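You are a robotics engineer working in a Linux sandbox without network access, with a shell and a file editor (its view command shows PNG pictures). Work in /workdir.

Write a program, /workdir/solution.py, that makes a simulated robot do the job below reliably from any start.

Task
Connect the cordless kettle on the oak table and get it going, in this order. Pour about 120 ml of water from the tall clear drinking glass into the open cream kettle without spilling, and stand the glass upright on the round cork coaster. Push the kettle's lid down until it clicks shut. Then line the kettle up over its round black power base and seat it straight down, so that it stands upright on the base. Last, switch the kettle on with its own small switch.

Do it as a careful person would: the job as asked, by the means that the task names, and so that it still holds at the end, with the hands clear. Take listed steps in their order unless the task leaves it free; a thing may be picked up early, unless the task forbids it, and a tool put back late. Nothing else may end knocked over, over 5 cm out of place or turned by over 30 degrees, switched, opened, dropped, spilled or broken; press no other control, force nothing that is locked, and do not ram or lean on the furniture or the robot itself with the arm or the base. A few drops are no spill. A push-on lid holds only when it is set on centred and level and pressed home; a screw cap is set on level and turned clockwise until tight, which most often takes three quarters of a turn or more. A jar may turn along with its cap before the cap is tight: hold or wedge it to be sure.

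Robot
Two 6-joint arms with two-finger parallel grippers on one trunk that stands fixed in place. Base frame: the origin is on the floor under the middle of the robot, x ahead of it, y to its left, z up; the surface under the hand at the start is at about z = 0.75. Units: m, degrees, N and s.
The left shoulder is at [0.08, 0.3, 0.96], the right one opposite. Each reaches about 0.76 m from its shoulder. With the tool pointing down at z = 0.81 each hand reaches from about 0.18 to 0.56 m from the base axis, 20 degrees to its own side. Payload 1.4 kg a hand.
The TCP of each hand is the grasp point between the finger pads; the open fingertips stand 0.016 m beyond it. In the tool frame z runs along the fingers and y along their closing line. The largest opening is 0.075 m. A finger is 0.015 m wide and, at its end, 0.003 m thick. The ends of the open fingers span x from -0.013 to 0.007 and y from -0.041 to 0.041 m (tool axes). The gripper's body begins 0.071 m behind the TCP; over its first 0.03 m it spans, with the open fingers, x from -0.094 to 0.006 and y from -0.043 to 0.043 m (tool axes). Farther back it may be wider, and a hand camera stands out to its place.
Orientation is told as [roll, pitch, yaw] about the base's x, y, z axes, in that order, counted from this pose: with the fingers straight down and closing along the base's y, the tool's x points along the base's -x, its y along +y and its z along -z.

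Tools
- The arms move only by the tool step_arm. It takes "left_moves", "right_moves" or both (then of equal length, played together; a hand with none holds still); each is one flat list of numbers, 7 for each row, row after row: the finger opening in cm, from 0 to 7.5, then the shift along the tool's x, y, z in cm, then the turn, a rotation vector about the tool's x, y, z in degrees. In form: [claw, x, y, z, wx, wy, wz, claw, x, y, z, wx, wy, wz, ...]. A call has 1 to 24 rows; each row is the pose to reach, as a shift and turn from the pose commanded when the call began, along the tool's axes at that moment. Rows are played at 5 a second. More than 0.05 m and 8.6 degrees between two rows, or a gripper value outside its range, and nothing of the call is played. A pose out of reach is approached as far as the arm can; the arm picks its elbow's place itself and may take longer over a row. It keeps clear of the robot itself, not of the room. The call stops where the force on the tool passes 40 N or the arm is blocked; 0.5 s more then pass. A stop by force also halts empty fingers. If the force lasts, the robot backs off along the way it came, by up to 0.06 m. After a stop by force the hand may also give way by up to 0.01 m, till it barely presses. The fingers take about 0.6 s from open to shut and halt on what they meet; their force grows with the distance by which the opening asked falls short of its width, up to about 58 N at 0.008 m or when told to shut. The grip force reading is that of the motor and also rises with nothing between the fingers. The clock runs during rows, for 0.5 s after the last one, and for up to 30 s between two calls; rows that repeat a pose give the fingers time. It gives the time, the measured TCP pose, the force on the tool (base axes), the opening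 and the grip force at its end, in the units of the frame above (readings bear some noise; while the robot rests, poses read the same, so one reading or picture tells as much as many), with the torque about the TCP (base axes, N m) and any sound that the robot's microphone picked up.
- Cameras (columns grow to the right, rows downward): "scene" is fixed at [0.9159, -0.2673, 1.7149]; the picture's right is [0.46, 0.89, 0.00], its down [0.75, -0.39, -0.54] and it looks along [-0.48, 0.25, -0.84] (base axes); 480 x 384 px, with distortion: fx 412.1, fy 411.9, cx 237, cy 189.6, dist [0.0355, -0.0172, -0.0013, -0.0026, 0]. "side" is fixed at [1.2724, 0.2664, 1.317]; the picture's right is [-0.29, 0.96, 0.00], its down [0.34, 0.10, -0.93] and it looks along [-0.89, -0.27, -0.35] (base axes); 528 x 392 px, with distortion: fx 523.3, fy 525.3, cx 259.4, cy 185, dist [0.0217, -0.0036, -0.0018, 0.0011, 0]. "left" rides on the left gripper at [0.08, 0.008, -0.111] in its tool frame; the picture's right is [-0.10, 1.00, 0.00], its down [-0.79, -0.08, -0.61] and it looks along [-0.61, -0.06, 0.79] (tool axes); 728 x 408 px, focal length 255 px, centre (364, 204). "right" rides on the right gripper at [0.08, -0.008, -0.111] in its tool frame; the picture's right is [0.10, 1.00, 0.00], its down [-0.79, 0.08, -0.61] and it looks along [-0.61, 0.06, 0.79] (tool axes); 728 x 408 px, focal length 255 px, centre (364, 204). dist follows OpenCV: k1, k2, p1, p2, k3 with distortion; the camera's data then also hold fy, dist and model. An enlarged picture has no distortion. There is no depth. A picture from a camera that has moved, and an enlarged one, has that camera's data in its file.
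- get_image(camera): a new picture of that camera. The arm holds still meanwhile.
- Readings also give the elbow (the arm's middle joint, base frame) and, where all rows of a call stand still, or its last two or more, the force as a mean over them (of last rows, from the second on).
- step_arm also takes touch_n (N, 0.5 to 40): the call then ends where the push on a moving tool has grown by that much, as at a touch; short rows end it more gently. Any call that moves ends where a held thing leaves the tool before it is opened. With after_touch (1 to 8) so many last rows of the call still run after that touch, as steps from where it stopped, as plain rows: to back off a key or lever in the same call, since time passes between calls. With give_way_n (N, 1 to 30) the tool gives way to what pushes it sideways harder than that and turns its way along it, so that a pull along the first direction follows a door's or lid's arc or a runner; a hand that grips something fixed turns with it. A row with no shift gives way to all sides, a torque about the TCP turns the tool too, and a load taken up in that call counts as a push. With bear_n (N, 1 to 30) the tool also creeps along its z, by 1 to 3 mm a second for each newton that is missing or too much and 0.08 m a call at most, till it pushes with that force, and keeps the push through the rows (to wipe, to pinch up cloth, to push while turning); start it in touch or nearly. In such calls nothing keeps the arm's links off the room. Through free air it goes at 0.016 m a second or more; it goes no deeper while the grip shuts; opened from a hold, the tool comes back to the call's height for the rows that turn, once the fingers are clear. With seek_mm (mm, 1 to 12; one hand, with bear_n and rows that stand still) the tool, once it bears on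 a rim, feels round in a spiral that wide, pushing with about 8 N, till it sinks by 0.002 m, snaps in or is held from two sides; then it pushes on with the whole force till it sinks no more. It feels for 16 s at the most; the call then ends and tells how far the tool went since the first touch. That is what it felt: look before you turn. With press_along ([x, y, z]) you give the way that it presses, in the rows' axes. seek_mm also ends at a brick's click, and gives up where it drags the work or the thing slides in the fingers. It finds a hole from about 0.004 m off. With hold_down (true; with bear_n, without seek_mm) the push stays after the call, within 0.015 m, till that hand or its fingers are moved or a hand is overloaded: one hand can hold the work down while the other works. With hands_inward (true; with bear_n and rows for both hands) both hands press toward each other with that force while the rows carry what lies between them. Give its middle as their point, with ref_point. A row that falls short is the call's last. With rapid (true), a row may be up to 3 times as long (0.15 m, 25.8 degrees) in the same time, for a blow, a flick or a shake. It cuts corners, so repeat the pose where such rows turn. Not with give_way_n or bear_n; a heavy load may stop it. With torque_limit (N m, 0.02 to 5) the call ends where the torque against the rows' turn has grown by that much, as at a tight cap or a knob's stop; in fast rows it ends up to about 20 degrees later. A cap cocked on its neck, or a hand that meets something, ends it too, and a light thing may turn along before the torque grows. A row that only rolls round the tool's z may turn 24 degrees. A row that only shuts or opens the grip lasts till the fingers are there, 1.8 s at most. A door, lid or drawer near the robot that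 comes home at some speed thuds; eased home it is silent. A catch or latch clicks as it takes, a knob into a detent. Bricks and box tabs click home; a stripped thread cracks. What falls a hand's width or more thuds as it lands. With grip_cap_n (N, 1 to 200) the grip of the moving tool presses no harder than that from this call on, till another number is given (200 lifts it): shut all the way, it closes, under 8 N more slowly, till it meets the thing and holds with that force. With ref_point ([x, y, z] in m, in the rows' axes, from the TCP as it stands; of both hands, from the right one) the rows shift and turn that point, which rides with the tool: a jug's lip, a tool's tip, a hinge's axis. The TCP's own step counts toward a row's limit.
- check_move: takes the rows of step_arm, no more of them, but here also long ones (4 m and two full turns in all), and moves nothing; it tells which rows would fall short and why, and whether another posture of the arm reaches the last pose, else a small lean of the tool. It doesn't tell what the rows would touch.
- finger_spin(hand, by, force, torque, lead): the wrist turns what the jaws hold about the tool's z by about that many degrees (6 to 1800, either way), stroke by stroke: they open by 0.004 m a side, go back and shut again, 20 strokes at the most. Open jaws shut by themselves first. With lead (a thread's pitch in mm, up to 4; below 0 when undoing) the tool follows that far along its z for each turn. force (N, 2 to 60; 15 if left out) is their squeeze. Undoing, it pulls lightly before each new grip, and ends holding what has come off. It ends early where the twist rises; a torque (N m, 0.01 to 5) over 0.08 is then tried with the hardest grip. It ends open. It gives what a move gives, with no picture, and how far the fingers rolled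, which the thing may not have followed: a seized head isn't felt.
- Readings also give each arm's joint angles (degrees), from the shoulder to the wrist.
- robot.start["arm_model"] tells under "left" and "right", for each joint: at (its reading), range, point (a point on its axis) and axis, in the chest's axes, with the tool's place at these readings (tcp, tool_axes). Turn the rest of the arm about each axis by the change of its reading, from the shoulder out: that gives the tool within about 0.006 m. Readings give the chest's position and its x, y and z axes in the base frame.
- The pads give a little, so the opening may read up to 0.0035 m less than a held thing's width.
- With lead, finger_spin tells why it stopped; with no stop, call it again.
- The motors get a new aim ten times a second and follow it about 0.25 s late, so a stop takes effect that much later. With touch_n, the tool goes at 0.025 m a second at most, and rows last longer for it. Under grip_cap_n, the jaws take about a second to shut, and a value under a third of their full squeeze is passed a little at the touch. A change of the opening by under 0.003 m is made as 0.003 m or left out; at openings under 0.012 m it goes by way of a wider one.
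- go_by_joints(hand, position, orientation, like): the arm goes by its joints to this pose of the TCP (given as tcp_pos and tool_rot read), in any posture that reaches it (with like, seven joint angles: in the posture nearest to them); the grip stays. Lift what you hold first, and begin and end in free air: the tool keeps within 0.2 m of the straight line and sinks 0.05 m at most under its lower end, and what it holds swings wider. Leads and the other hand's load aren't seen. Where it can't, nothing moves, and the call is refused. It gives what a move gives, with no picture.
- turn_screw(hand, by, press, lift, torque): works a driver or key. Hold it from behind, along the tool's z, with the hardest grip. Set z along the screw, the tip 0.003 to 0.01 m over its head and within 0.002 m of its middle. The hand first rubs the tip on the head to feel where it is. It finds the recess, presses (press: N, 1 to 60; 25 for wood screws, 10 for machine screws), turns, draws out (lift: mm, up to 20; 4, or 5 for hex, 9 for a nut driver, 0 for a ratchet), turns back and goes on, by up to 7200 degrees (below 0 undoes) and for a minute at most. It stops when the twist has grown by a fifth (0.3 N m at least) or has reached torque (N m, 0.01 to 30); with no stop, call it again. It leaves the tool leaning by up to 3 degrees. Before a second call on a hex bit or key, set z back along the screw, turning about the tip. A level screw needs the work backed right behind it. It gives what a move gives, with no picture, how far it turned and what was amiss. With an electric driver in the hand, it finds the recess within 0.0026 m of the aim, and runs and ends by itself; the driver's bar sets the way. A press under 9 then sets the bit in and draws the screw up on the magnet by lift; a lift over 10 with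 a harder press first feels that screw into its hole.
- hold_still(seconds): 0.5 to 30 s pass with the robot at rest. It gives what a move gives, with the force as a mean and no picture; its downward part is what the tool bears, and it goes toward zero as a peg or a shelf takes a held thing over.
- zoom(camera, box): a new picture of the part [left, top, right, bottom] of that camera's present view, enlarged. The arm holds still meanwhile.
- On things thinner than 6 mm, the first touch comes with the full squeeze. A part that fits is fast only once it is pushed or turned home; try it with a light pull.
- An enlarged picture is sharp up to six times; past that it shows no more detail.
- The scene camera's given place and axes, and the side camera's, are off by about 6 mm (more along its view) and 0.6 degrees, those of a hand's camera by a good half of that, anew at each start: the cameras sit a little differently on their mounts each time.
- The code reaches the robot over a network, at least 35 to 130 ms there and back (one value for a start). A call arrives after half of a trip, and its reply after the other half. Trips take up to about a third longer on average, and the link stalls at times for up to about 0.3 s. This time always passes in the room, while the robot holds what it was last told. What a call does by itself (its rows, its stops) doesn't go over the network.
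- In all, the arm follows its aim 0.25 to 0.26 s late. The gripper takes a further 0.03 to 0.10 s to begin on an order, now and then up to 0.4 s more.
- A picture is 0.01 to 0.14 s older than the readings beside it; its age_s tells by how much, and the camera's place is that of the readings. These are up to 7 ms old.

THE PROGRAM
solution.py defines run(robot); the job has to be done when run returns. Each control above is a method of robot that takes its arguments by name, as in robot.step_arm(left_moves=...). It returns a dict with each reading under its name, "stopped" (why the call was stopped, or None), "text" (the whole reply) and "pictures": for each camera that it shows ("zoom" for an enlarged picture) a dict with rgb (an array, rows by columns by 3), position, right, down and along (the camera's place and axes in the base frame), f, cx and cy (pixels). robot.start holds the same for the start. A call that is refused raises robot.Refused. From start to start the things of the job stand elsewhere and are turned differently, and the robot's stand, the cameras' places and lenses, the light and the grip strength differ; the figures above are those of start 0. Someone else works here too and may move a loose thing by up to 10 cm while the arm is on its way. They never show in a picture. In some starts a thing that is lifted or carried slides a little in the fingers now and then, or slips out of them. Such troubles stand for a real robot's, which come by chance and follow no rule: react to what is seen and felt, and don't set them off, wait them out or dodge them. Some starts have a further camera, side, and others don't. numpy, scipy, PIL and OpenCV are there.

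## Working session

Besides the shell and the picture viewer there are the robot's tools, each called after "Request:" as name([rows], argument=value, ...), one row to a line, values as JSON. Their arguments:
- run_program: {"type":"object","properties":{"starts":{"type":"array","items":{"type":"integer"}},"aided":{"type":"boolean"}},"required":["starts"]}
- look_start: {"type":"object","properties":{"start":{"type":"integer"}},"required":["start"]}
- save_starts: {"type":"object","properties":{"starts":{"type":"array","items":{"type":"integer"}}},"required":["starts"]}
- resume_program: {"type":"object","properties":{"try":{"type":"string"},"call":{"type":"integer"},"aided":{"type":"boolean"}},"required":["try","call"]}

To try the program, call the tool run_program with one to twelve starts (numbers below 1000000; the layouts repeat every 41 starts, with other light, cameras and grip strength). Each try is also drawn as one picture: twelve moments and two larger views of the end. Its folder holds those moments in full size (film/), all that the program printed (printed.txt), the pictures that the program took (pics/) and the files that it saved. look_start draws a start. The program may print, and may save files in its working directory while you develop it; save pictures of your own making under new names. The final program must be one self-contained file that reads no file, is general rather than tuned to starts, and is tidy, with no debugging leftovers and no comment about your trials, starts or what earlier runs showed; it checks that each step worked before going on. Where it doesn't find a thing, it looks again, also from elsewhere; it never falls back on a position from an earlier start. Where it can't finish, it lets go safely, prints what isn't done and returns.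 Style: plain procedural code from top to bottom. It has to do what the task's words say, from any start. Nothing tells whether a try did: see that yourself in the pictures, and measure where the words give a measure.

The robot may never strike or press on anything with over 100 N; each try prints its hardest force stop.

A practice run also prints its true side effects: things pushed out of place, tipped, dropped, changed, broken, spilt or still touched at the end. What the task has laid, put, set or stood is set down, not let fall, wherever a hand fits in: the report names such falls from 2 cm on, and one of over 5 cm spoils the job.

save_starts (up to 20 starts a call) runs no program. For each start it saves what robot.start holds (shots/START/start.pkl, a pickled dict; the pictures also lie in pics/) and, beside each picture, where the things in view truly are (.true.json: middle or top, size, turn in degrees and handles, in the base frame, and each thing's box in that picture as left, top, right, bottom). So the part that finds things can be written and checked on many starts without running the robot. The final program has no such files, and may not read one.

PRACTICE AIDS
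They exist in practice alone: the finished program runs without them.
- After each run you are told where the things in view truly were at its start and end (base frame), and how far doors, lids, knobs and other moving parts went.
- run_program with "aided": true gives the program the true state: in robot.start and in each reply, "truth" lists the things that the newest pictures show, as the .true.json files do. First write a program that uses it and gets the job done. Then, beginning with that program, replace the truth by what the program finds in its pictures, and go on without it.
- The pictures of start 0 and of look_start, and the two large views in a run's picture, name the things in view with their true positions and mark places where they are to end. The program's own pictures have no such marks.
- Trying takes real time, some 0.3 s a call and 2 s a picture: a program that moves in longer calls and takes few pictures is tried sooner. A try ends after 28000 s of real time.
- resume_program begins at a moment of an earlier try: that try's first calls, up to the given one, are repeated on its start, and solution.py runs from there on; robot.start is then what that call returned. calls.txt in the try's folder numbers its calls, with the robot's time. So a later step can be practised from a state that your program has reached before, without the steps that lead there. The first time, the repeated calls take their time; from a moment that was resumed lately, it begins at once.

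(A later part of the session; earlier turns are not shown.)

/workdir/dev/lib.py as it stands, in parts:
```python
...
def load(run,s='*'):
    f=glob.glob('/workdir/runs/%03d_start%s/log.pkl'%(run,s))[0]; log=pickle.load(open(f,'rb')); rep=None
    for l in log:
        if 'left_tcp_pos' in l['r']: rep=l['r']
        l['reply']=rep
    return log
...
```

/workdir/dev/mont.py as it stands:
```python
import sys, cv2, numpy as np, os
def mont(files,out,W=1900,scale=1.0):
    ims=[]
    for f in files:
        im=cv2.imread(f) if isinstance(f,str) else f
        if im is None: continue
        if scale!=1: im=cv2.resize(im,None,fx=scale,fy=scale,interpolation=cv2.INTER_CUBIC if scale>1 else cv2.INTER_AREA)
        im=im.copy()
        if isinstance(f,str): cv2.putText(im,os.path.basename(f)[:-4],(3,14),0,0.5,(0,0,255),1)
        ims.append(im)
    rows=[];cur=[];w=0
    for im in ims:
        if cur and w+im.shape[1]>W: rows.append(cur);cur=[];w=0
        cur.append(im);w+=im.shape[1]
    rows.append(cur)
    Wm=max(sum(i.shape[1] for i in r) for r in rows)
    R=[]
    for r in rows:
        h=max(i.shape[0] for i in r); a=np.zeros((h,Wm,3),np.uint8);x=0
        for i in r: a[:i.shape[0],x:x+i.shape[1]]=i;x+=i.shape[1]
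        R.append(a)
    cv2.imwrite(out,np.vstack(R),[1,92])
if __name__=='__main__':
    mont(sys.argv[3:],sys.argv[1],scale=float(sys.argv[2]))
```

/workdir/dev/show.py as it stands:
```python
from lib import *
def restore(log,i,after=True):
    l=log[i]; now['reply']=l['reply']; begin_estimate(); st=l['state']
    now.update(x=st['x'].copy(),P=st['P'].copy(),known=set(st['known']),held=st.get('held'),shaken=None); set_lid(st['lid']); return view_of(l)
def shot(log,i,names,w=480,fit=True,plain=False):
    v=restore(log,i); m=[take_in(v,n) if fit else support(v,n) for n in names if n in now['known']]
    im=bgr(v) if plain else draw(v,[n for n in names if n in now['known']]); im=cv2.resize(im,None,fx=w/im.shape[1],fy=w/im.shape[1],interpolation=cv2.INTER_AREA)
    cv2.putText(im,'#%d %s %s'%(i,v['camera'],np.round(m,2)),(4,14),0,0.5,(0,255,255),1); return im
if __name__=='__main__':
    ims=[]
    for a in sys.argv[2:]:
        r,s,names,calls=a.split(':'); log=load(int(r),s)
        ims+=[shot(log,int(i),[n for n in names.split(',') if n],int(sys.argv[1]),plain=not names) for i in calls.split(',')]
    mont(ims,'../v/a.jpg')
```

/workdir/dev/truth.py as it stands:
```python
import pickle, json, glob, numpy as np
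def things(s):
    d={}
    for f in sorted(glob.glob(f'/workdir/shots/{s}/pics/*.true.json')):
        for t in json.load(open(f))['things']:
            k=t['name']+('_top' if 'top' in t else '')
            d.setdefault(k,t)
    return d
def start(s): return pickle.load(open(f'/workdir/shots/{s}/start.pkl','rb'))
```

Request:
run_program(starts=[19,14,20,22,25,26,31,32,38,13,15,16], aided=true)

```text
start 19: the program ran to its end; ended at 263 s after 180 calls; force stops 0; side effects: none; picture: runs/022_start19/film.png
truly, at the start (base frame, m): tall glass middle [0.328, -0.257, 0.838], turned 20.0 degrees; kettle middle [0.495, -0.008, 0.848], turned 35.0 degrees; coaster middle [0.533, -0.216, 0.753], turned -84.0 degrees; kettle lid middle [0.512, 0.005, 1.006], turned to 81.8 degrees (shut 0.0, open 82.0); kettle base top [0.398, 0.327, 0.767], turned -166.0 degrees; kettle switch middle [0.569, -0.074, 0.772], turned to 0.0 degrees (shut 0.0, open 14.0); sugar bowl lid middle [0.38, -0.36, 0.826], turned 90.0 degrees; sugar bowl middle [0.38, -0.36, 0.782], turned 90.0 degrees; kettle base middle [0.398, 0.327, 0.761], turned -166.0 degrees; kettle base cord middle [0.333, 0.385, 0.791]; kettle plug middle [0.37, 0.508, 0.89], turned 0.0 degrees; upholstery button middle [0.625, -0.39, 0.758], turned 90.0 degrees; iron plug middle [0.62, 0.508, 0.89], turned 0.0 degrees; water jug middle [0.4, -0.6, 0.855], turned 120.0 degrees; upholstery button middle [0.62, -0.5, 0.758], turned 90.0 degrees; upholstery button middle [0.67, -0.45, 0.758], turned 90.0 degrees
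truly, at the end (base frame, m): tall glass middle [0.532, -0.217, 0.844], turned -2.0 degrees; kettle middle [0.385, 0.302, 0.864], turned -125.0 degrees; coaster middle [0.533, -0.216, 0.753], turned -84.0 degrees; kettle lid middle [0.402, 0.324, 0.965], turned to -0.0 degrees (shut 0.0, open 82.0); kettle base top [0.398, 0.327, 0.767], turned -166.0 degrees; kettle switch middle [0.294, 0.338, 0.779], turned to 13.7 degrees (shut 0.0, open 14.0); kettle plug middle [0.37, 0.508, 0.89], turned 0.0 degrees; sugar bowl lid middle [0.38, -0.36, 0.826], turned 90.0 degrees; kettle base cord middle [0.334, 0.385, 0.79]; sugar bowl middle [0.38, -0.36, 0.782], turned 90.0 degrees; kettle base middle [0.398, 0.327, 0.761], turned -166.0 degrees; water jug middle [0.4, -0.6, 0.855], turned 120.0 degrees
truly, parts that move: kettle lid turns from 0 (shut) to 82 (open) degrees: 81.8 at the start, -0 to 82 on the way, -0 at the end; kettle switch turns from 0 (shut) to 14 (open) degrees: 0 at the start, 0 to 13.7 on the way, 13.7 at the end; iron heat dial turns from 0 (shut) to 270 (open) degrees: 0 at the start, 0 to 0 on the way, 0 at the end
Poured about 127 ml.
All steps are done.
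calls 180 sim 262.5 real 957 cpu 45

start 14: the program ran to its end; ended at 423 s after 322 calls; force stops 0; side effects: none; picture: runs/022_start14/film.png
truly, at the start (base frame, m): tall glass middle [0.425, -0.142, 0.838], turned -123.0 degrees; kettle middle [0.534, 0.027, 0.848], turned -9.0 degrees; coaster middle [0.571, -0.249, 0.753], turned -95.0 degrees; kettle lid middle [0.556, 0.024, 1.006], turned to 81.8 degrees (shut 0.0, open 82.0); kettle base top [0.431, 0.411, 0.767], turned -111.0 degrees; kettle switch middle [0.543, -0.072, 0.772], turned to 0.0 degrees (shut 0.0, open 14.0); sugar bowl lid middle [0.43, -0.31, 0.826], turned 90.0 degrees; sugar bowl middle [0.43, -0.31, 0.782], turned 90.0 degrees; kettle base cord middle [0.426, 0.434, 0.793]; kettle base middle [0.431, 0.411, 0.761], turned -111.0 degrees; kettle plug middle [0.42, 0.558, 0.89], turned 0.0 degrees; water jug middle [0.45, -0.55, 0.855], turned 120.0 degrees; upholstery button middle [0.675, -0.34, 0.758], turned 90.0 degrees; upholstery button middle [0.67, -0.45, 0.758], turned 90.0 degrees; upholstery button middle [0.72, -0.4, 0.758], turned 90.0 degrees; iron plug middle [0.67, 0.558, 0.89], turned 0.0 degrees
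truly, at the end (base frame, m): tall glass middle [0.578, -0.254, 0.844], turned 166.0 degrees; kettle middle [0.416, 0.389, 0.87], turned -110.0 degrees; coaster middle [0.571, -0.249, 0.753], turned -95.0 degrees; kettle lid middle [0.416, 0.413, 0.971], turned to -0.0 degrees (shut 0.0, open 82.0); kettle base top [0.432, 0.419, 0.767], turned -113.0 degrees; kettle switch middle [0.328, 0.401, 0.775], turned to 14.0 degrees (shut 0.0, open 14.0); sugar bowl lid middle [0.43, -0.31, 0.826], turned 90.0 degrees; sugar bowl middle [0.43, -0.31, 0.782], turned 90.0 degrees; kettle plug middle [0.42, 0.558, 0.89], turned 0.0 degrees; kettle base cord middle [0.428, 0.442, 0.783]; kettle base middle [0.432, 0.419, 0.761], turned -113.0 degrees; water jug middle [0.45, -0.55, 0.855], turned 120.0 degrees
truly, parts that move: kettle lid turns from 0 (shut) to 82 (open) degrees: 81.8 at the start, -0 to 81.9 on the way, -0 at the end; kettle switch turns from 0 (shut) to 14 (open) degrees: 0 at the start, 0 to 14 on the way, 14 at the end; dial turns from 0 (shut) to 355 (open) degrees: 0 at the start, 0 to 0 on the way, 0 at the end; iron heat dial turns from 0 (shut) to 270 (open) degrees: 0 at the start, 0 to 0 on the way, 0 at the end
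Trouble with pouring the water into the kettle: the glass has slid down in the fingers.
Poured about 119 ml.
Trouble with seating the kettle on its base: the kettle is not seated on its base.
Trouble with seating the kettle on its base: the kettle is not seated on its base.
All steps are done.
calls 322 sim 423.1 real 1116 cpu 78

start 20: the program ran to its end; ended at 67 s after 83 calls; force stops 0; side effects: none; picture: runs/022_start20/film.png
truly, at the start (base frame, m): tall glass middle [0.479, -0.311, 0.838], turned -97.0 degrees; kettle middle [0.52, -0.075, 0.848], turned -82.0 degrees; coaster middle [0.71, -0.348, 0.753], turned 79.0 degrees; kettle lid middle [0.523, -0.097, 1.006], turned to 81.8 degrees (shut 0.0, open 82.0); kettle base top [0.531, 0.311, 0.767], turned -105.0 degrees; kettle switch middle [0.427, -0.113, 0.772], turned to 0.0 degrees (shut 0.0, open 14.0); kettle base cord middle [0.53, 0.334, 0.793]; kettle base middle [0.531, 0.311, 0.761], turned -105.0 degrees; kettle plug middle [0.52, 0.458, 0.89], turned 0.0 degrees; water jug middle [0.55, -0.65, 0.855], turned 120.0 degrees; sugar bowl lid middle [0.53, -0.41, 0.826], turned 90.0 degrees; sugar bowl middle [0.53, -0.41, 0.782], turned 90.0 degrees; spray bottle middle [0.52, -0.86, 0.885], turned 70.0 degrees; iron plug middle [0.77, 0.458, 0.89], turned 0.0 degrees
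truly, at the end (base frame, m): tall glass middle [0.479, -0.311, 0.838], turned -97.0 degrees; kettle middle [0.52, -0.075, 0.848], turned -82.0 degrees; coaster middle [0.71, -0.348, 0.753], turned 79.0 degrees; kettle lid middle [0.523, -0.097, 1.006], turned to 81.8 degrees (shut 0.0, open 82.0); kettle base top [0.531, 0.311, 0.767], turned -105.0 degrees; kettle switch middle [0.427, -0.113, 0.772], turned to 0.0 degrees (shut 0.0, open 14.0); kettle plug middle [0.52, 0.458, 0.89], turned 0.0 degrees; kettle base cord middle [0.53, 0.334, 0.793]; sugar bowl lid middle [0.53, -0.41, 0.826], turned 90.0 degrees; kettle base middle [0.531, 0.311, 0.761], turned -105.0 degrees; sugar bowl middle [0.53, -0.41, 0.782], turned 90.0 degrees
truly, parts that move: kettle lid turns from 0 (shut) to 82 (open) degrees: 81.8 at the start, 81.8 to 81.8 on the way, 81.8 at the end; kettle switch turns from 0 (shut) to 14 (open) degrees: 0 at the start, 0 to 0 on the way, 0 at the end
Trouble with pouring the water into the kettle: the kettle is not open.
Trouble with pouring the water into the kettle: the kettle is not open.
Trouble with pouring the water into the kettle: the kettle is not open.
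Trouble with pouring the water into the kettle: the kettle is not open.
Trouble with pouring the water into the kettle: the kettle is not open.
Not done: pouring the water into the kettle; standing the glass on the coaster; shutting the lid; seating the kettle on its base; switching the kettle on.
calls 83 sim 67.1 real 176 cpu 30

start 22: the program ran to its end; ended at 206 s after 155 calls; force stops 0; side effects: none; picture: runs/022_start22/film.png
truly, at the start (base frame, m): tall glass middle [0.371, -0.224, 0.838], turned -23.0 degrees; kettle middle [0.479, -0.011, 0.848], turned 81.0 degrees; coaster middle [0.506, -0.332, 0.753], turned 87.0 degrees; kettle lid middle [0.482, 0.011, 1.006], turned to 81.8 degrees (shut 0.0, open 82.0); kettle base top [0.424, 0.23, 0.767], turned -7.0 degrees; kettle switch middle [0.578, -0.002, 0.772], turned to 0.0 degrees (shut 0.0, open 14.0); kettle base cord middle [0.444, 0.383, 0.798]; sugar bowl lid middle [0.38, -0.36, 0.826], turned 90.0 degrees; kettle base middle [0.424, 0.23, 0.761], turned -7.0 degrees; sugar bowl middle [0.38, -0.36, 0.782], turned 90.0 degrees; upholstery button middle [0.625, -0.39, 0.758], turned 90.0 degrees; kettle plug middle [0.37, 0.508, 0.89], turned 0.0 degrees; upholstery button middle [0.67, -0.45, 0.758], turned 90.0 degrees; upholstery button middle [0.62, -0.5, 0.758], turned 90.0 degrees; iron plug middle [0.62, 0.508, 0.89], turned 0.0 degrees; armrest cover middle [0.77, -0.166, 0.765], its own corners [[0.894, -0.323, 0.765], [0.893, -0.029, 0.765], [0.666, -0.019, 0.769], [0.666, -0.311, 0.766]], 100% lying open
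truly, at the end (base frame, m): tall glass middle [0.507, -0.33, 0.844], turned -99.0 degrees; kettle middle [0.403, 0.208, 0.864], turned -134.0 degrees; coaster middle [0.506, -0.332, 0.753], turned 87.0 degrees; kettle lid middle [0.423, 0.228, 0.965], turned to -0.0 degrees (shut 0.0, open 82.0); kettle base top [0.424, 0.23, 0.767], turned -7.0 degrees; kettle switch middle [0.318, 0.257, 0.779], turned to 14.0 degrees (shut 0.0, open 14.0); sugar bowl lid middle [0.38, -0.36, 0.826], turned 90.0 degrees; kettle plug middle [0.37, 0.508, 0.89], turned 0.0 degrees; sugar bowl middle [0.38, -0.36, 0.782], turned 90.0 degrees; kettle base cord middle [0.444, 0.383, 0.798]; kettle base middle [0.424, 0.23, 0.761], turned -7.0 degrees; water jug middle [0.4, -0.6, 0.855], turned 120.0 degrees
truly, parts that move: kettle lid turns from 0 (shut) to 82 (open) degrees: 81.8 at the start, -0 to 81.8 on the way, -0 at the end; kettle switch turns from 0 (shut) to 14 (open) degrees: 0 at the start, 0 to 14 on the way, 14 at the end; iron heat dial turns from 0 (shut) to 270 (open) degrees: 0 at the start, 0 to 0 on the way, 0 at the end
Poured about 117 ml.
All steps are done.
calls 155 sim 206.1 real 678 cpu 41

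start 25: the program ran to its end; ended at 243 s after 177 calls; force stops 0; side effects: none; picture: runs/022_start25/film.png
truly, at the start (base frame, m): tall glass middle [0.442, -0.168, 0.838], turned -31.0 degrees; kettle middle [0.506, 0.049, 0.848], turned 10.0 degrees; coaster middle [0.623, -0.196, 0.753], turned 172.0 degrees; kettle lid middle [0.527, 0.054, 1.006], turned to 81.8 degrees (shut 0.0, open 82.0); kettle base top [0.481, 0.361, 0.767], turned -89.0 degrees; kettle switch middle [0.546, -0.042, 0.772], turned to 0.0 degrees (shut 0.0, open 14.0); sugar bowl lid middle [0.48, -0.36, 0.826], turned 90.0 degrees; sugar bowl middle [0.48, -0.36, 0.782], turned 90.0 degrees; kettle base middle [0.481, 0.361, 0.761], turned -89.0 degrees; kettle base cord middle [0.511, 0.38, 0.799]; kettle plug middle [0.47, 0.508, 0.89], turned 0.0 degrees; water jug middle [0.5, -0.6, 0.855], turned 120.0 degrees; upholstery button middle [0.725, -0.39, 0.758], turned 90.0 degrees; iron plug middle [0.72, 0.508, 0.89], turned 0.0 degrees; upholstery button middle [0.77, -0.45, 0.758], turned 90.0 degrees
truly, at the end (base frame, m): tall glass middle [0.628, -0.195, 0.844], turned -79.0 degrees; kettle middle [0.464, 0.34, 0.868], turned -111.0 degrees; coaster middle [0.623, -0.196, 0.753], turned 172.0 degrees; kettle lid middle [0.467, 0.363, 0.97], turned to -0.0 degrees (shut 0.0, open 82.0); kettle base top [0.48, 0.371, 0.767], turned -83.0 degrees; kettle switch middle [0.374, 0.356, 0.776], turned to 14.0 degrees (shut 0.0, open 14.0); kettle plug middle [0.47, 0.508, 0.89], turned 0.0 degrees; sugar bowl lid middle [0.48, -0.36, 0.826], turned 90.0 degrees; sugar bowl middle [0.48, -0.36, 0.782], turned 90.0 degrees; kettle base middle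 [0.48, 0.371, 0.761], turned -83.0 degrees; kettle base cord middle [0.51, 0.397, 0.785]
truly, parts that move: kettle lid turns from 0 (shut) to 82 (open) degrees: 81.8 at the start, -0 to 81.9 on the way, -0 at the end; kettle switch turns from 0 (shut) to 14 (open) degrees: 0 at the start, 0 to 14 on the way, 14 at the end; iron heat dial turns from 0 (shut) to 270 (open) degrees: 0 at the start, 0 to 0 on the way, 0 at the end
Poured about 125 ml.
All steps are done.
calls 177 sim 242.8 real 807 cpu 45

start 26: the program ran to its end; ended at 403 s after 263 calls; force stops 0; side effects: none; picture: runs/022_start26/film.png
truly, at the start (base frame, m): tall glass middle [0.441, -0.289, 0.838], turned 143.0 degrees; kettle middle [0.452, -0.068, 0.848], turned 109.0 degrees; coaster middle [0.58, -0.305, 0.753], turned 3.0 degrees; kettle lid middle [0.444, -0.048, 1.006], turned to 81.8 degrees (shut 0.0, open 82.0); kettle base top [0.484, 0.281, 0.767], turned 17.0 degrees; kettle switch middle [0.535, -0.014, 0.772], turned to 0.0 degrees (shut 0.0, open 14.0); kettle plug middle [0.42, 0.458, 0.89], turned 0.0 degrees; kettle base middle [0.484, 0.281, 0.761], turned 17.0 degrees; sugar bowl lid middle [0.43, -0.41, 0.826], turned 90.0 degrees; kettle base cord middle [0.481, 0.42, 0.774]; sugar bowl middle [0.43, -0.41, 0.782], turned 90.0 degrees; iron plug middle [0.67, 0.458, 0.89], turned 0.0 degrees; water jug middle [0.45, -0.65, 0.855], turned 120.0 degrees; upholstery button middle [0.675, -0.44, 0.758], turned 90.0 degrees
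truly, at the end (base frame, m): tall glass middle [0.575, -0.304, 0.844], turned 149.0 degrees; kettle middle [0.434, -0.046, 0.848], turned 117.0 degrees; coaster middle [0.58, -0.305, 0.753], turned 3.0 degrees; kettle lid middle [0.446, -0.072, 0.949], turned to -0.0 degrees (shut 0.0, open 82.0); kettle base top [0.484, 0.281, 0.767], turned 17.0 degrees; kettle switch middle [0.51, 0.018, 0.772], turned to 0.0 degrees (shut 0.0, open 14.0); kettle plug middle [0.42, 0.458, 0.89], turned 0.0 degrees; sugar bowl lid middle [0.43, -0.41, 0.826], turned 90.0 degrees; sugar bowl middle [0.43, -0.41, 0.782], turned 90.0 degrees; kettle base middle [0.484, 0.281, 0.761], turned 17.0 degrees; kettle base cord middle [0.481, 0.42, 0.774]
truly, parts that move: kettle lid turns from 0 (shut) to 82 (open) degrees: 81.8 at the start, -0 to 81.8 on the way, -0 at the end; kettle switch turns from 0 (shut) to 14 (open) degrees: 0 at the start, 0 to 0 on the way, 0 at the end; dial turns from 0 (shut) to 355 (open) degrees: 0 at the start, 0 to 0 on the way, 0 at the end; iron heat dial turns from 0 (shut) to 270 (open) degrees: 0 at the start, 0 to 0 on the way, 0 at the end
Poured about 119 ml.
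Trouble with seating the kettle on its base: the left arm stopped: stopped in row 13 (left hand): the arm was blocked; the commanded pose is now the measured one.
Trouble with seating the kettle on its base: the left arm stopped: stopped in row 13 (left hand): the arm was blocked; the commanded pose is now the measured one.
Trouble with seating the kettle on its base: the left arm stopped: stopped in row 14 (left hand): the arm was blocked; the commanded pose is now the measured one.
Trouble with seating the kettle on its base: the left arm stopped: stopped in row 13 (left hand): the arm was blocked; the commanded pose is now the measured one.
Trouble with seating the kettle on its base: the left arm stopped: stopped in row 14 (left hand): the arm was blocked; the commanded pose is now the measured one.
Not done: seating the kettle on its base; switching the kettle on.
calls 263 sim 402.8 real 996 cpu 80

start 31: the program ran to its end; ended at 205 s after 151 calls; force stops 0; side effects: none; picture: runs/022_start31/film.png
truly, at the start (base frame, m): tall glass middle [0.502, -0.3, 0.838], turned -126.0 degrees; kettle middle [0.522, -0.076, 0.848], turned 95.0 degrees; coaster middle [0.712, -0.152, 0.753], turned 8.0 degrees; kettle lid middle [0.52, -0.054, 1.006], turned to 81.8 degrees (shut 0.0, open 82.0); kettle base top [0.531, 0.311, 0.767], turned -103.0 degrees; kettle switch middle [0.616, -0.043, 0.772], turned to 0.0 degrees (shut 0.0, open 14.0); kettle base cord middle [0.531, 0.335, 0.793]; kettle base middle [0.531, 0.311, 0.761], turned -103.0 degrees; kettle plug middle [0.52, 0.458, 0.89], turned 0.0 degrees; water jug middle [0.55, -0.65, 0.855], turned 120.0 degrees; sugar bowl lid middle [0.53, -0.41, 0.826], turned 90.0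 degrees; sugar bowl middle [0.53, -0.41, 0.782], turned 90.0 degrees; spray bottle middle [0.52, -0.86, 0.885], turned 70.0 degrees; iron plug middle [0.77, 0.458, 0.89], turned 0.0 degrees
truly, at the end (base frame, m): tall glass middle [0.712, -0.156, 0.844], turned -91.0 degrees; kettle middle [0.506, 0.282, 0.868], turned -127.0 degrees; coaster middle [0.713, -0.151, 0.753], turned 8.0 degrees; kettle lid middle [0.514, 0.301, 0.971], turned to -0.0 degrees (shut 0.0, open 82.0); kettle base top [0.531, 0.311, 0.767], turned -103.0 degrees; kettle switch middle [0.424, 0.323, 0.776], turned to 14.0 degrees (shut 0.0, open 14.0); kettle plug middle [0.52, 0.458, 0.89], turned 0.0 degrees; sugar bowl lid middle [0.53, -0.41, 0.826], turned 90.0 degrees; kettle base cord middle [0.531, 0.338, 0.784]; kettle base middle [0.531, 0.311, 0.761], turned -103.0 degrees; sugar bowl middle [0.53, -0.41, 0.782], turned 90.0 degrees
truly, parts that move: kettle lid turns from 0 (shut) to 82 (open) degrees: 81.8 at the start, -0 to 81.9 on the way, -0 at the end; kettle switch turns from 0 (shut) to 14 (open) degrees: 0 at the start, 0 to 14 on the way, 14 at the end; iron heat dial turns from 0 (shut) to 270 (open) degrees: 0 at the start, 0 to 0 on the way, 0 at the end
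Poured about 122 ml.
All steps are done.
calls 151 sim 204.8 real 655 cpu 37

start 32: the program ran to its end; ended at 261 s after 184 calls; force stops 0; side effects: none; picture: runs/022_start32/film.png
truly, at the start (base frame, m): tall glass middle [0.464, -0.302, 0.838], turned 75.0 degrees; kettle middle [0.433, -0.109, 0.848], turned 5.0 degrees; coaster middle [0.598, -0.345, 0.753], turned 21.0 degrees; kettle lid middle [0.455, -0.107, 1.006], turned to 81.8 degrees (shut 0.0, open 82.0); kettle base top [0.516, 0.254, 0.767], turned 162.0 degrees; kettle switch middle [0.466, -0.203, 0.772], turned to 0.0 degrees (shut 0.0, open 14.0); kettle base cord middle [0.403, 0.354, 0.779]; kettle plug middle [0.42, 0.458, 0.89], turned 0.0 degrees; kettle base middle [0.516, 0.254, 0.761], turned 162.0 degrees; water jug middle [0.45, -0.65, 0.855], turned 120.0 degrees; sugar bowl lid middle [0.43, -0.41, 0.826], turned 90.0 degrees; sugar bowl middle [0.43, -0.41, 0.782], turned 90.0 degrees; iron plug middle [0.67, 0.458, 0.89], turned 0.0 degrees; spray bottle middle [0.42, -0.86, 0.885], turned 70.0 degrees; spray bottle trigger middle [0.407, -0.894, 0.975], turned to -0.0 degrees (shut 0.0, open 20.0); dial middle [0.6, -0.73, 0.798], turned to 0.0 degrees (shut 0.0, open 355.0)
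truly, at the end (base frame, m): tall glass middle [0.596, -0.345, 0.844], turned 75.0 degrees; kettle middle [0.497, 0.229, 0.864], turned -130.0 degrees; coaster middle [0.598, -0.345, 0.753], turned 21.0 degrees; kettle lid middle [0.515, 0.25, 0.965], turned to -0.0 degrees (shut 0.0, open 82.0); kettle base top [0.516, 0.254, 0.767], turned 162.0 degrees; kettle switch middle [0.408, 0.272, 0.779], turned to 14.0 degrees (shut 0.0, open 14.0); kettle plug middle [0.42, 0.458, 0.89], turned 0.0 degrees; sugar bowl lid middle [0.43, -0.41, 0.826], turned 90.0 degrees; kettle base cord middle [0.403, 0.354, 0.779]; sugar bowl middle [0.43, -0.41, 0.782], turned 90.0 degrees; kettle base middle [0.516, 0.254, 0.761], turned 162.0 degrees
truly, parts that move: kettle lid turns from 0 (shut) to 82 (open) degrees: 81.8 at the start, -0 to 82 on the way, -0 at the end; kettle switch turns from 0 (shut) to 14 (open) degrees: 0 at the start, 0 to 14 on the way, 14 at the end; spray bottle trigger turns from 0 (shut) to 20 (open) degrees: -0 at the start, -0 to -0 on the way, -0 at the end; dial turns from 0 (shut) to 355 (open) degrees: 0 at the start, 0 to 0 on the way, 0 at the end; iron heat dial turns from 0 (shut) to 270 (open) degrees: 0 at the start, 0 to 0 on the way, 0 at the end
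Poured about 120 ml.
All steps are done.
calls 184 sim 261.4 real 800 cpu 45

start 38: the program ran to its end; ended at 280 s after 202 calls; force stops 0; side effects: none; picture: runs/022_start38/film.png
truly, at the start (base frame, m): tall glass middle [0.39, -0.12, 0.838], turned -10.0 degrees; kettle middle [0.567, 0.051, 0.848], turned -90.0 degrees; coaster middle [0.596, -0.152, 0.753], turned -170.0 degrees; kettle lid middle [0.568, 0.029, 1.006], turned to 81.8 degrees (shut 0.0, open 82.0); kettle base top [0.431, 0.411, 0.767], turned -33.0 degrees; kettle switch middle [0.471, 0.026, 0.772], turned to 0.0 degrees (shut 0.0, open 14.0); sugar bowl lid middle [0.43, -0.31, 0.826], turned 90.0 degrees; sugar bowl middle [0.43, -0.31, 0.782], turned 90.0 degrees; kettle base middle [0.431, 0.411, 0.761], turned -33.0 degrees; kettle base cord middle [0.487, 0.49, 0.779]; kettle plug middle [0.42, 0.558, 0.89], turned 0.0 degrees; water jug middle [0.45, -0.55, 0.855], turned 120.0 degrees; upholstery button middle [0.675, -0.34, 0.758], turned 90.0 degrees; upholstery button middle [0.67, -0.45, 0.758], turned 90.0 degrees; upholstery button middle [0.72, -0.4, 0.758], turned 90.0 degrees; iron plug middle [0.67, 0.558, 0.89], turned 0.0 degrees
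truly, at the end (base frame, m): tall glass middle [0.601, -0.153, 0.844], turned -52.0 degrees; kettle middle [0.418, 0.383, 0.864], turned -110.0 degrees; coaster middle [0.596, -0.152, 0.753], turned -170.0 degrees; kettle lid middle [0.428, 0.409, 0.965], turned to -0.0 degrees (shut 0.0, open 82.0); kettle base top [0.431, 0.411, 0.767], turned -33.0 degrees; kettle switch middle [0.32, 0.392, 0.779], turned to 14.0 degrees (shut 0.0, open 14.0); sugar bowl lid middle [0.43, -0.31, 0.826], turned 90.0 degrees; sugar bowl middle [0.43, -0.31, 0.782], turned 90.0 degrees; kettle plug middle [0.42, 0.558, 0.89], turned 0.0 degrees; kettle base middle [0.431, 0.411, 0.761], turned -33.0 degrees; water jug middle [0.45, -0.55, 0.855], turned 120.0 degrees; kettle base cord middle [0.487, 0.49, 0.779]
truly, parts that move: kettle lid turns from 0 (shut) to 82 (open) degrees: 81.8 at the start, -0 to 82 on the way, -0 at the end; kettle switch turns from 0 (shut) to 14 (open) degrees: 0 at the start, 0 to 14 on the way, 14 at the end; dial turns from 0 (shut) to 355 (open) degrees: 0 at the start, 0 to 0 on the way, 0 at the end; iron heat dial turns from 0 (shut) to 270 (open) degrees: 0 at the start, 0 to 0 on the way, 0 at the end
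Poured about 119 ml.
All steps are done.
calls 202 sim 279.5 real 846 cpu 45

start 13: the program ran to its end; ended at 242 s after 168 calls; force stops 0; side effects: none; picture: runs/022_start13/film.png
truly, at the start (base frame, m): tall glass middle [0.574, -0.153, 0.838], turned -133.0 degrees; kettle middle [0.533, -0.003, 0.848], turned -174.0 degrees; coaster middle [0.662, -0.279, 0.753], turned 93.0 degrees; kettle lid middle [0.511, -0.006, 1.006], turned to 81.8 degrees (shut 0.0, open 82.0); kettle base top [0.549, 0.238, 0.767], turned 142.0 degrees; kettle switch middle [0.499, 0.091, 0.772], turned to 0.0 degrees (shut 0.0, open 14.0); kettle base cord middle [0.473, 0.369, 0.778]; sugar bowl lid middle [0.53, -0.41, 0.826], turned 90.0 degrees; kettle plug middle [0.52, 0.458, 0.89], turned 0.0 degrees; sugar bowl middle [0.53, -0.41, 0.782], turned 90.0 degrees; kettle base middle [0.549, 0.238, 0.761], turned 142.0 degrees; water jug middle [0.55, -0.65, 0.855], turned 120.0 degrees; iron plug middle [0.77, 0.458, 0.89], turned 0.0 degrees; upholstery button middle [0.775, -0.44, 0.758], turned 90.0 degrees
truly, at the end (base frame, m): tall glass middle [0.662, -0.283, 0.844], turned 164.0 degrees; kettle middle [0.528, 0.217, 0.864], turned -128.0 degrees; coaster middle [0.662, -0.279, 0.753], turned 93.0 degrees; kettle lid middle [0.546, 0.239, 0.965], turned to -0.0 degrees (shut 0.0, open 82.0); kettle base top [0.549, 0.238, 0.767], turned 142.0 degrees; kettle switch middle [0.439, 0.258, 0.779], turned to 14.0 degrees (shut 0.0, open 14.0); kettle plug middle [0.52, 0.458, 0.89], turned 0.0 degrees; kettle base cord middle [0.473, 0.369, 0.778]; sugar bowl lid middle [0.53, -0.41, 0.826], turned 90.0 degrees; sugar bowl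 middle [0.53, -0.41, 0.782], turned 90.0 degrees; kettle base middle [0.549, 0.238, 0.761], turned 142.0 degrees
truly, parts that move: kettle lid turns from 0 (shut) to 82 (open) degrees: 81.8 at the start, -0 to 81.9 on the way, -0 at the end; kettle switch turns from 0 (shut) to 14 (open) degrees: 0 at the start, 0 to 14 on the way, 14 at the end; iron heat dial turns from 0 (shut) to 270 (open) degrees: 0 at the start, 0 to 0 on the way, 0 at the end
Poured about 131 ml.
All steps are done.
calls 168 sim 242.0 real 780 cpu 46

start 15: the program ran to its end; ended at 237 s after 170 calls; force stops 0; side effects: none; picture: runs/022_start15/film.png
truly, at the start (base frame, m): tall glass middle [0.422, -0.278, 0.838], turned 69.0 degrees; kettle middle [0.494, -0.008, 0.848], turned -159.0 degrees; coaster middle [0.611, -0.333, 0.753], turned -83.0 degrees; kettle lid middle [0.474, -0.017, 1.006], turned to 81.8 degrees (shut 0.0, open 82.0); kettle base top [0.458, 0.318, 0.767], turned -162.0 degrees; kettle switch middle [0.437, 0.073, 0.772], turned to 0.0 degrees (shut 0.0, open 14.0); kettle base cord middle [0.382, 0.352, 0.786]; kettle base middle [0.458, 0.318, 0.761], turned -162.0 degrees; kettle plug middle [0.42, 0.458, 0.89], turned 0.0 degrees; sugar bowl lid middle [0.43, -0.41, 0.826], turned 90.0 degrees; sugar bowl middle [0.43, -0.41, 0.782], turned 90.0 degrees; water jug middle [0.45, -0.65, 0.855], turned 120.0 degrees; iron plug middle [0.67, 0.458, 0.89], turned 0.0 degrees; spray bottle middle [0.42, -0.86, 0.885], turned 70.0 degrees; upholstery button middle [0.675, -0.44, 0.758], turned 90.0 degrees; upholstery button middle [0.67, -0.55, 0.758], turned 90.0 degrees
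truly, at the end (base frame, m): tall glass middle [0.607, -0.33, 0.844], turned 76.0 degrees; kettle middle [0.439, 0.293, 0.864], turned -124.0 degrees; coaster middle [0.611, -0.333, 0.753], turned -83.0 degrees; kettle lid middle [0.456, 0.316, 0.965], turned to -0.0 degrees (shut 0.0, open 82.0); kettle base top [0.458, 0.318, 0.767], turned -162.0 degrees; kettle switch middle [0.347, 0.328, 0.779], turned to 13.9 degrees (shut 0.0, open 14.0); kettle plug middle [0.42, 0.458, 0.89], turned 0.0 degrees; kettle base cord middle [0.383, 0.353, 0.784]; sugar bowl lid middle [0.43, -0.41, 0.826], turned 90.0 degrees; sugar bowl middle [0.43, -0.41, 0.782], turned 90.0 degrees; kettle base middle [0.458, 0.318, 0.761], turned -162.0 degrees
truly, parts that move: kettle lid turns from 0 (shut) to 82 (open) degrees: 81.8 at the start, -0 to 81.9 on the way, -0 at the end; kettle switch turns from 0 (shut) to 14 (open) degrees: 0 at the start, 0 to 13.9 on the way, 13.9 at the end; iron heat dial turns from 0 (shut) to 270 (open) degrees: 0 at the start, 0 to 0 on the way, 0 at the end
Poured about 118 ml.
All steps are done.
calls 170 sim 236.9 real 705 cpu 38

start 16: the program ran to its end; ended at 251 s after 187 calls; force stops 0; side effects: none; picture: runs/022_start16/film.png
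truly, at the start (base frame, m): tall glass middle [0.333, -0.128, 0.838], turned -140.0 degrees; kettle middle [0.468, 0.035, 0.848], turned -4.0 degrees; coaster middle [0.476, -0.135, 0.753], turned -103.0 degrees; kettle lid middle [0.49, 0.034, 1.006], turned to 81.8 degrees (shut 0.0, open 82.0); kettle base top [0.443, 0.325, 0.767], turned 13.0 degrees; kettle switch middle [0.485, -0.063, 0.772], turned to 0.0 degrees (shut 0.0, open 14.0); sugar bowl lid middle [0.33, -0.31, 0.826], turned 90.0 degrees; sugar bowl middle [0.33, -0.31, 0.782], turned 90.0 degrees; kettle base middle [0.443, 0.325, 0.761], turned 13.0 degrees; kettle base cord middle [0.423, 0.473, 0.793]; upholstery button middle [0.575, -0.34, 0.758], turned 90.0 degrees; kettle plug middle [0.32, 0.558, 0.89], turned 0.0 degrees; upholstery button middle [0.57, -0.45, 0.758], turned 90.0 degrees; water jug middle [0.35, -0.55, 0.855], turned 120.0 degrees; upholstery button middle [0.62, -0.4, 0.758], turned 90.0 degrees; iron plug middle [0.57, 0.558, 0.89], turned 0.0 degrees
truly, at the end (base frame, m): tall glass middle [0.468, -0.136, 0.844], turned -161.0 degrees; kettle middle [0.426, 0.297, 0.864], turned -120.0 degrees; coaster middle [0.476, -0.135, 0.753], turned -103.0 degrees; kettle lid middle [0.441, 0.321, 0.965], turned to -0.0 degrees (shut 0.0, open 82.0); kettle base top [0.443, 0.325, 0.767], turned 13.0 degrees; kettle switch middle [0.332, 0.324, 0.779], turned to 14.0 degrees (shut 0.0, open 14.0); sugar bowl lid middle [0.33, -0.31, 0.826], turned 90.0 degrees; sugar bowl middle [0.33, -0.31, 0.782], turned 90.0 degrees; kettle plug middle [0.32, 0.558, 0.89], turned 0.0 degrees; kettle base middle [0.443, 0.325, 0.761], turned 13.0 degrees; water jug middle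 [0.35, -0.55, 0.855], turned 120.0 degrees; kettle base cord middle [0.423, 0.473, 0.793]
truly, parts that move: kettle lid turns from 0 (shut) to 82 (open) degrees: 81.8 at the start, -0 to 81.9 on the way, -0 at the end; kettle switch turns from 0 (shut) to 14 (open) degrees: 0 at the start, 0 to 14 on the way, 14 at the end; dial turns from 0 (shut) to 355 (open) degrees: 0 at the start, 0 to 0 on the way, 0 at the end; iron heat dial turns from 0 (shut) to 270 (open) degrees: 0 at the start, 0 to 0 on the way, 0 at the end
Poured about 122 ml.
All steps are done.
calls 187 sim 251.0 real 854 cpu 42
```

```bash
cd /workdir; for s in 13 19 25 14; do echo == $s; grep -E "tip_glass|level_in_hand|rim_bet" runs/022_start$s/trace.txt | cut -c1-100; done; echo; head -12 runs/022_start20/trace.txt | cut -c1-220; echo; sed -n '/see_lid 0/,$p' runs/022_start26/trace.txt | head -24 | cut -c1-200
```

```text
== 13
#55 90s level_in_hand 75.6 (expected 78.1)
#65 112s tip_glass [123.  -35.   84.9] tipped 85.1 predicted 36.1
#70 118s level_in_hand 37.1 (expected 36.1)
#80 140s tip_glass [123.  -35.   87.3] tipped 87.6 predicted 25.9
#85 146s level_in_hand 22.8 (expected 25.9)
== 19
#54 86s level_in_hand 77.8 (expected 76.5)
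#64 108s tip_glass [116.  -45.   84.4] tipped 84.9 predicted 37.2
#69 114s level_in_hand 33.5 (expected 37.2)
#79 134s tip_glass [116.  -45.   85.8] tipped 85.7 predicted 29.7
#84 140s level_in_hand 34.2 (expected 29.7)
#86 144s rim_between_fingers grip 106 clear 0.19
#94 162s tip_glass [116.  -55.   86.8] tipped 87.1 predicted 28.3
#97 167s rim_between_fingers grip 105 clear 0.22
#99 167s level_in_hand 26.7 (expected 28.3)
#105 173s rim_between_fingers grip 109 clear 0.23
== 25
#72 102s level_in_hand 80.3 (expected 79.9)
#82 123s tip_glass [116.  -45.   83.9] tipped 84.0 predicted 41.2
#87 129s level_in_hand 38.6 (expected 41.2)
#97 148s tip_glass [116.  -45.   85.5] tipped 85.6 predicted 31.5
#102 154s level_in_hand 30.0 (expected 31.5)
== 14
#66 102s rim_between_fingers grip 138 clear 0.64
#100 150s level_in_hand 80.4 (expected 80.5)
#110 171s tip_glass [116.  -45.   83.9] tipped 84.1 predicted 41.0
#115 177s level_in_hand 39.7 (expected 41.0)
#125 198s tip_glass [116.  -45.   85.8] tipped 85.9 predicted 31.2
#130 204s level_in_hand 32.5 (expected 31.2)

#17 14s find kettle True sc:0.22 sc:0.22 le:0.23 ri:0.32 ri:0.38 si:0.04 si:0.04 est [ 0.512 -0.041  0.75 ] y-82 t0.0 | true err [-4.  3.] foot 0.750 y-82 t0.0 age 0
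#17 14s find base True sc:0.45 sc:0.44 le:0.37 ri:0.44 ri:0.46 si:0.00 si:0.44 est [0.529 0.313 0.75 ] y0 t0.0 | true err [-2.  2.] foot 0.750 y-105 t0.0 age 0
#17 14s find coaster True sc:0.40 sc:0.00 le:0.00 ri:0.28 ri:0.29 si:0.30 si:0.00 est [ 0.706 -0.345  0.75 ] y-0 t0.0 | true err [-4.  3.] foot 0.750 y79 t0.0 age 0
#17 14s find bowl True sc:0.71 sc:0.00 le:0.11 ri:0.57 ri:0.53 si:0.02 si:0.00 est [ 0.527 -0.407  0.75 ] y-0 t0.0 | true err [-3.  3.] foot 0.750 y90 t0.0 age 0
#17 14s find glass True sc:0.51 sc:0.00 le:0.04 ri:0.28 ri:0.42 si:0.13 si:0.00 est [ 0.477 -0.307  0.75 ] y-0 t0.0 | true err [-2.  4.] foot 0.750 y-97 t0.0 age 0
#21 14s observe kettle 0mm le:0.32 ri:0.35 sc:0.19 si:0.11 est [ 0.513 -0.041  0.75 ] y-82 t0.0 | true err [-3.  3.] foot 0.750 y-82 t0.0 age 0
#21 14s see_lid 0
#32 33s find kettle True le:0.25 ri:0.34 ri:0.36 sc:0.20 sc:0.20 si:0.12 si:0.12 est [ 0.513 -0.042  0.75 ] y-82 t0.0 | true err [-3.  2.] foot 0.750 y-82 t0.0 age 0
#32 33s find base True le:0.37 ri:0.44 ri:0.46 sc:0.44 sc:0.45 si:0.00 si:0.44 est [0.53  0.313 0.75 ] y-0 t0.0 | true err [-1.  2.] foot 0.750 y-105 t0.0 age 0
#32 33s find coaster True le:0.00 ri:0.30 ri:0.27 sc:0.42 sc:0.00 si:0.26 si:0.00 est [ 0.707 -0.346  0.75 ] y-0 t0.0 | true err [-3.  2.] foot 0.750 y79 t0.0 age 0
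#32 33s find glass True le:0.11 ri:0.29 ri:0.42 sc:0.51 sc:0.00 si:0.14 si:0.00 est [ 0.477 -0.308  0.75 ] y-0 t0.0 | true err [-2.  3.] foot 0.750 y-97 t0.0 age 0
#36 33s observe kettle 0mm le:0.27 ri:0.36 sc:0.20 si:0.12 est [ 0.513 -0.042  0.75 ] y-82 t0.0 | true err [-3.  2.] foot 0.750 y-82 t0.0 age 0

#99 154s see_lid 0
#101 159s observe base 1mm ri:0.17 est [0.477 0.28  0.75 ] y0 t0.0 | true err [-7. -1.] foot 0.750 y17 t0.0 age 0
#105 160s observe kettle 0mm le:0.04 ri:0.00 sc:0.22 est [ 0.456 -0.1    0.75 ] y109 t0.0 | true err [-6. -2.] foot 0.750 y109 t0.0 age 0
#105 160s learn_trim 4mm [-0.6  0.7 -0.7  0.8  0.4 -0.1]
#109 164s observe kettle 0mm le:0.02 ri:0.00 sc:0.19 est [ 0.456 -0.1    0.75 ] y109 t0.0 | true err [-6. -2.] foot 0.750 y109 t0.0 age 0
#109 164s learn_trim 4mm [-0.2  0.7  0.1 -0.6  0.2 -0.1]
#111 166s observe kettle 1mm le:0.15 est [ 0.456 -0.1    0.75 ] y109 t0.0 | true err [-6. -2.] foot 0.750 y109 t0.0 age 0
#111 166s learn_trim 2mm [-0.3  0.9 -0.3 -0.6  0.  -0.2]
#115 172s grasp left kettle grip [ 76.   2. 134.] down 52.3 roll -1.5 w 0.0202
#116 172s !! stopped in row 13 (left hand): the arm was blocked; the commanded pose is now the measured one []
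#117 176s carry RAISED RuntimeError('the left arm stopped: stopped in row 13 (left hand): the arm was blocked; the commanded pose is now the measured one') 
#118 178s carry W 11.3 lag 101mm est [ 0.457 -0.096  0.78 ] y110 t0.4 | true err [-4.  1.] foot 0.770 y110 t2.0 age 0
#119 183s carry W 0.0 lag 5mm est [ 0.451 -0.094  0.75 ] y109 t0.9 | true err [-9.  3.] foot 0.750 y110 t0.0 age 0
#122 187s let_go 
#133 196s find kettle True le:0.14 ri:0.36 ri:0.37 sc:0.24 sc:0.23 si:0.02 si:0.01 est [ 0.455 -0.099  0.75 ] y110 t0.0 | true err [-6. -2.] foot 0.750 y110 t0.0 age 0
#133 196s find base True le:0.36 ri:0.36 ri:0.36 sc:0.47 sc:0.45 si:0.00 si:0.43 est [0.477 0.279 0.75 ] y0 t0.0 | true err [-7. -2.] foot 0.750 y17 t0.0 age 0
#133 196s find coaster True le:0.00 ri:0.39 ri:0.37 sc:0.34 sc:0.00 si:0.36 si:0.46 est [ 0.573 -0.306  0.75 ] y0 t0.0 | true err [-7. -1.] foot 0.750 y3 t0.0 age 0
#133 196s find glass True si:-0.08 le:-0.05 ri:0.23 ri:0.37 sc:-0.03 sc:0.00 si:0.06 si:0.06 est [ 0.568 -0.305  0.756] y-17 t0.0 | true err [-7. -1.] foot 0.756 y149 t0.0 age 0
#135 204s observe base 1mm ri:0.17 est [0.477 0.28  0.75 ] y0 t0.0 | true err [-7. -1.] foot 0.750 y17 t0.0 age 0
#139 207s observe kettle 1mm le:-0.01 ri:0.00 sc:0.21 est [ 0.455 -0.099  0.75 ] y110 t0.0 | true err [-6. -2.] foot 0.750 y110 t0.0 age 0
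#139 207s learn_trim 2mm [-0.   0.4 -0.5  0.2 -0.3  0.5]
#143 210s observe kettle 0mm le:0.05 ri:0.00 sc:0.19 est [ 0.455 -0.099  0.75 ] y110 t0.0 | true err [-6. -2.] foot 0.750 y110 t0.0 age 0
#143 210s learn_trim 8mm [-0.4  0.4  0.8 -0.7  0.4 -0.5]
#145 212s observe kettle 1mm le:0.14 est [ 0.455 -0.099  0.75 ] y110 t0.0 | true err [-6. -2.] foot 0.750 y110 t0.0 age 0
```

```bash
cd /workdir/dev; python - <<'E'
from lib import *
log=load(22,20); print([(i,l['name'],l['kw'].get('camera')) for i,l in enumerate(log[:24]) if l['name'] in('zoom','get_image')])
E
python show.py 640 22:20::18,19,20 2>&1 | tail -3
```

```text
[(11, 'get_image', 'left'), (12, 'get_image', 'right'), (13, 'zoom', 'right'), (14, 'zoom', 'scene'), (15, 'zoom', 'scene'), (16, 'zoom', 'side'), (17, 'zoom', 'side'), (18, 'zoom', 'left'), (19, 'zoom', 'right'), (20, 'zoom', 'scene'), (21, 'zoom', 'side')]
```

```bash
cd /workdir/dev; python show.py 480 22:20:kettle:18,19,20,21 2>&1 | tail -3; python - <<'E'
from lib import *
log=load(22,26)
for i in (115,116,117,118):
    l=log[i]; r=l['r']; print(i,l['name'],r['left_tcp_pos'],r['left_tool_rot'],r['left_force'],r['left_joint angles'],l['truth']['kettle']['foot_top_z'], len(l['kw'].get('left_moves',[]))//7)
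print(np.array(log[116]['kw']['left_moves']).reshape(-1,7).round(1))
E
```

```text
115 step_arm [0.4325, -0.0399, 0.8983] [-0.7, -42.0, -71.0] [-5.5, 7.6, 2.3] [37.2, 30.5, 0.0, 91.0, 22.1, 67.5, -26.6] [0.75, 0.946] 1
116 step_arm [0.4257, -0.0284, 0.9118] [-3.0, -36.7, -68.6] [-0.8, 0.6, -1.3] [37.1, 30.8, 0.0, 85.0, 33.2, 69.1, -26.6] [0.748, 0.966] 13
117 go_by_joints [0.4305, -0.0318, 0.9164] [-2.1, -38.1, -69.3] [-2.4, 1.7, -11.6] [37.1, 30.6, 0.0, 84.8, 32.0, 68.9, -26.7] [0.75, 0.968] 0
118 step_arm [0.4331, -0.0367, 0.928] [-0.5, -41.6, -70.8] [-6.2, 5.4, -15.5] [37.0, 28.6, 0.0, 86.7, 28.5, 67.9, -26.7] [0.77, 0.974] 4
[[  0.   -0.2   0.1  -0.3   0.2  -0.3   0.1]
 [  0.   -0.7   0.2  -1.    0.4  -0.9   0.2]
 [  0.   -1.7   0.4  -1.4   0.1  -2.4   0.9]
 [  0.   -2.8   0.6  -1.9  -0.1  -3.9   1.5]
 [  0.   -3.9   0.7  -2.4  -0.4  -5.4   2.2]
 [  0.   -4.9   0.9  -3.   -0.7  -6.9   2.8]
 [  0.   -6.    1.   -3.5  -1.   -8.3   3.5]
 [  0.   -7.    1.1  -4.1  -1.3  -9.8   4.2]
 [  0.   -8.    1.2  -4.7  -1.5 -11.2   4.9]
 [  0.   -9.    1.3  -5.3  -1.8 -12.5   5.5]
 [  0.   -9.9   1.3  -6.1  -2.  -13.4   5.9]
 [  0.  -10.4   1.3  -6.7  -2.  -13.4   6. ]
 [  0.  -10.6   1.3  -7.   -2.  -13.4   6. ]]
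```

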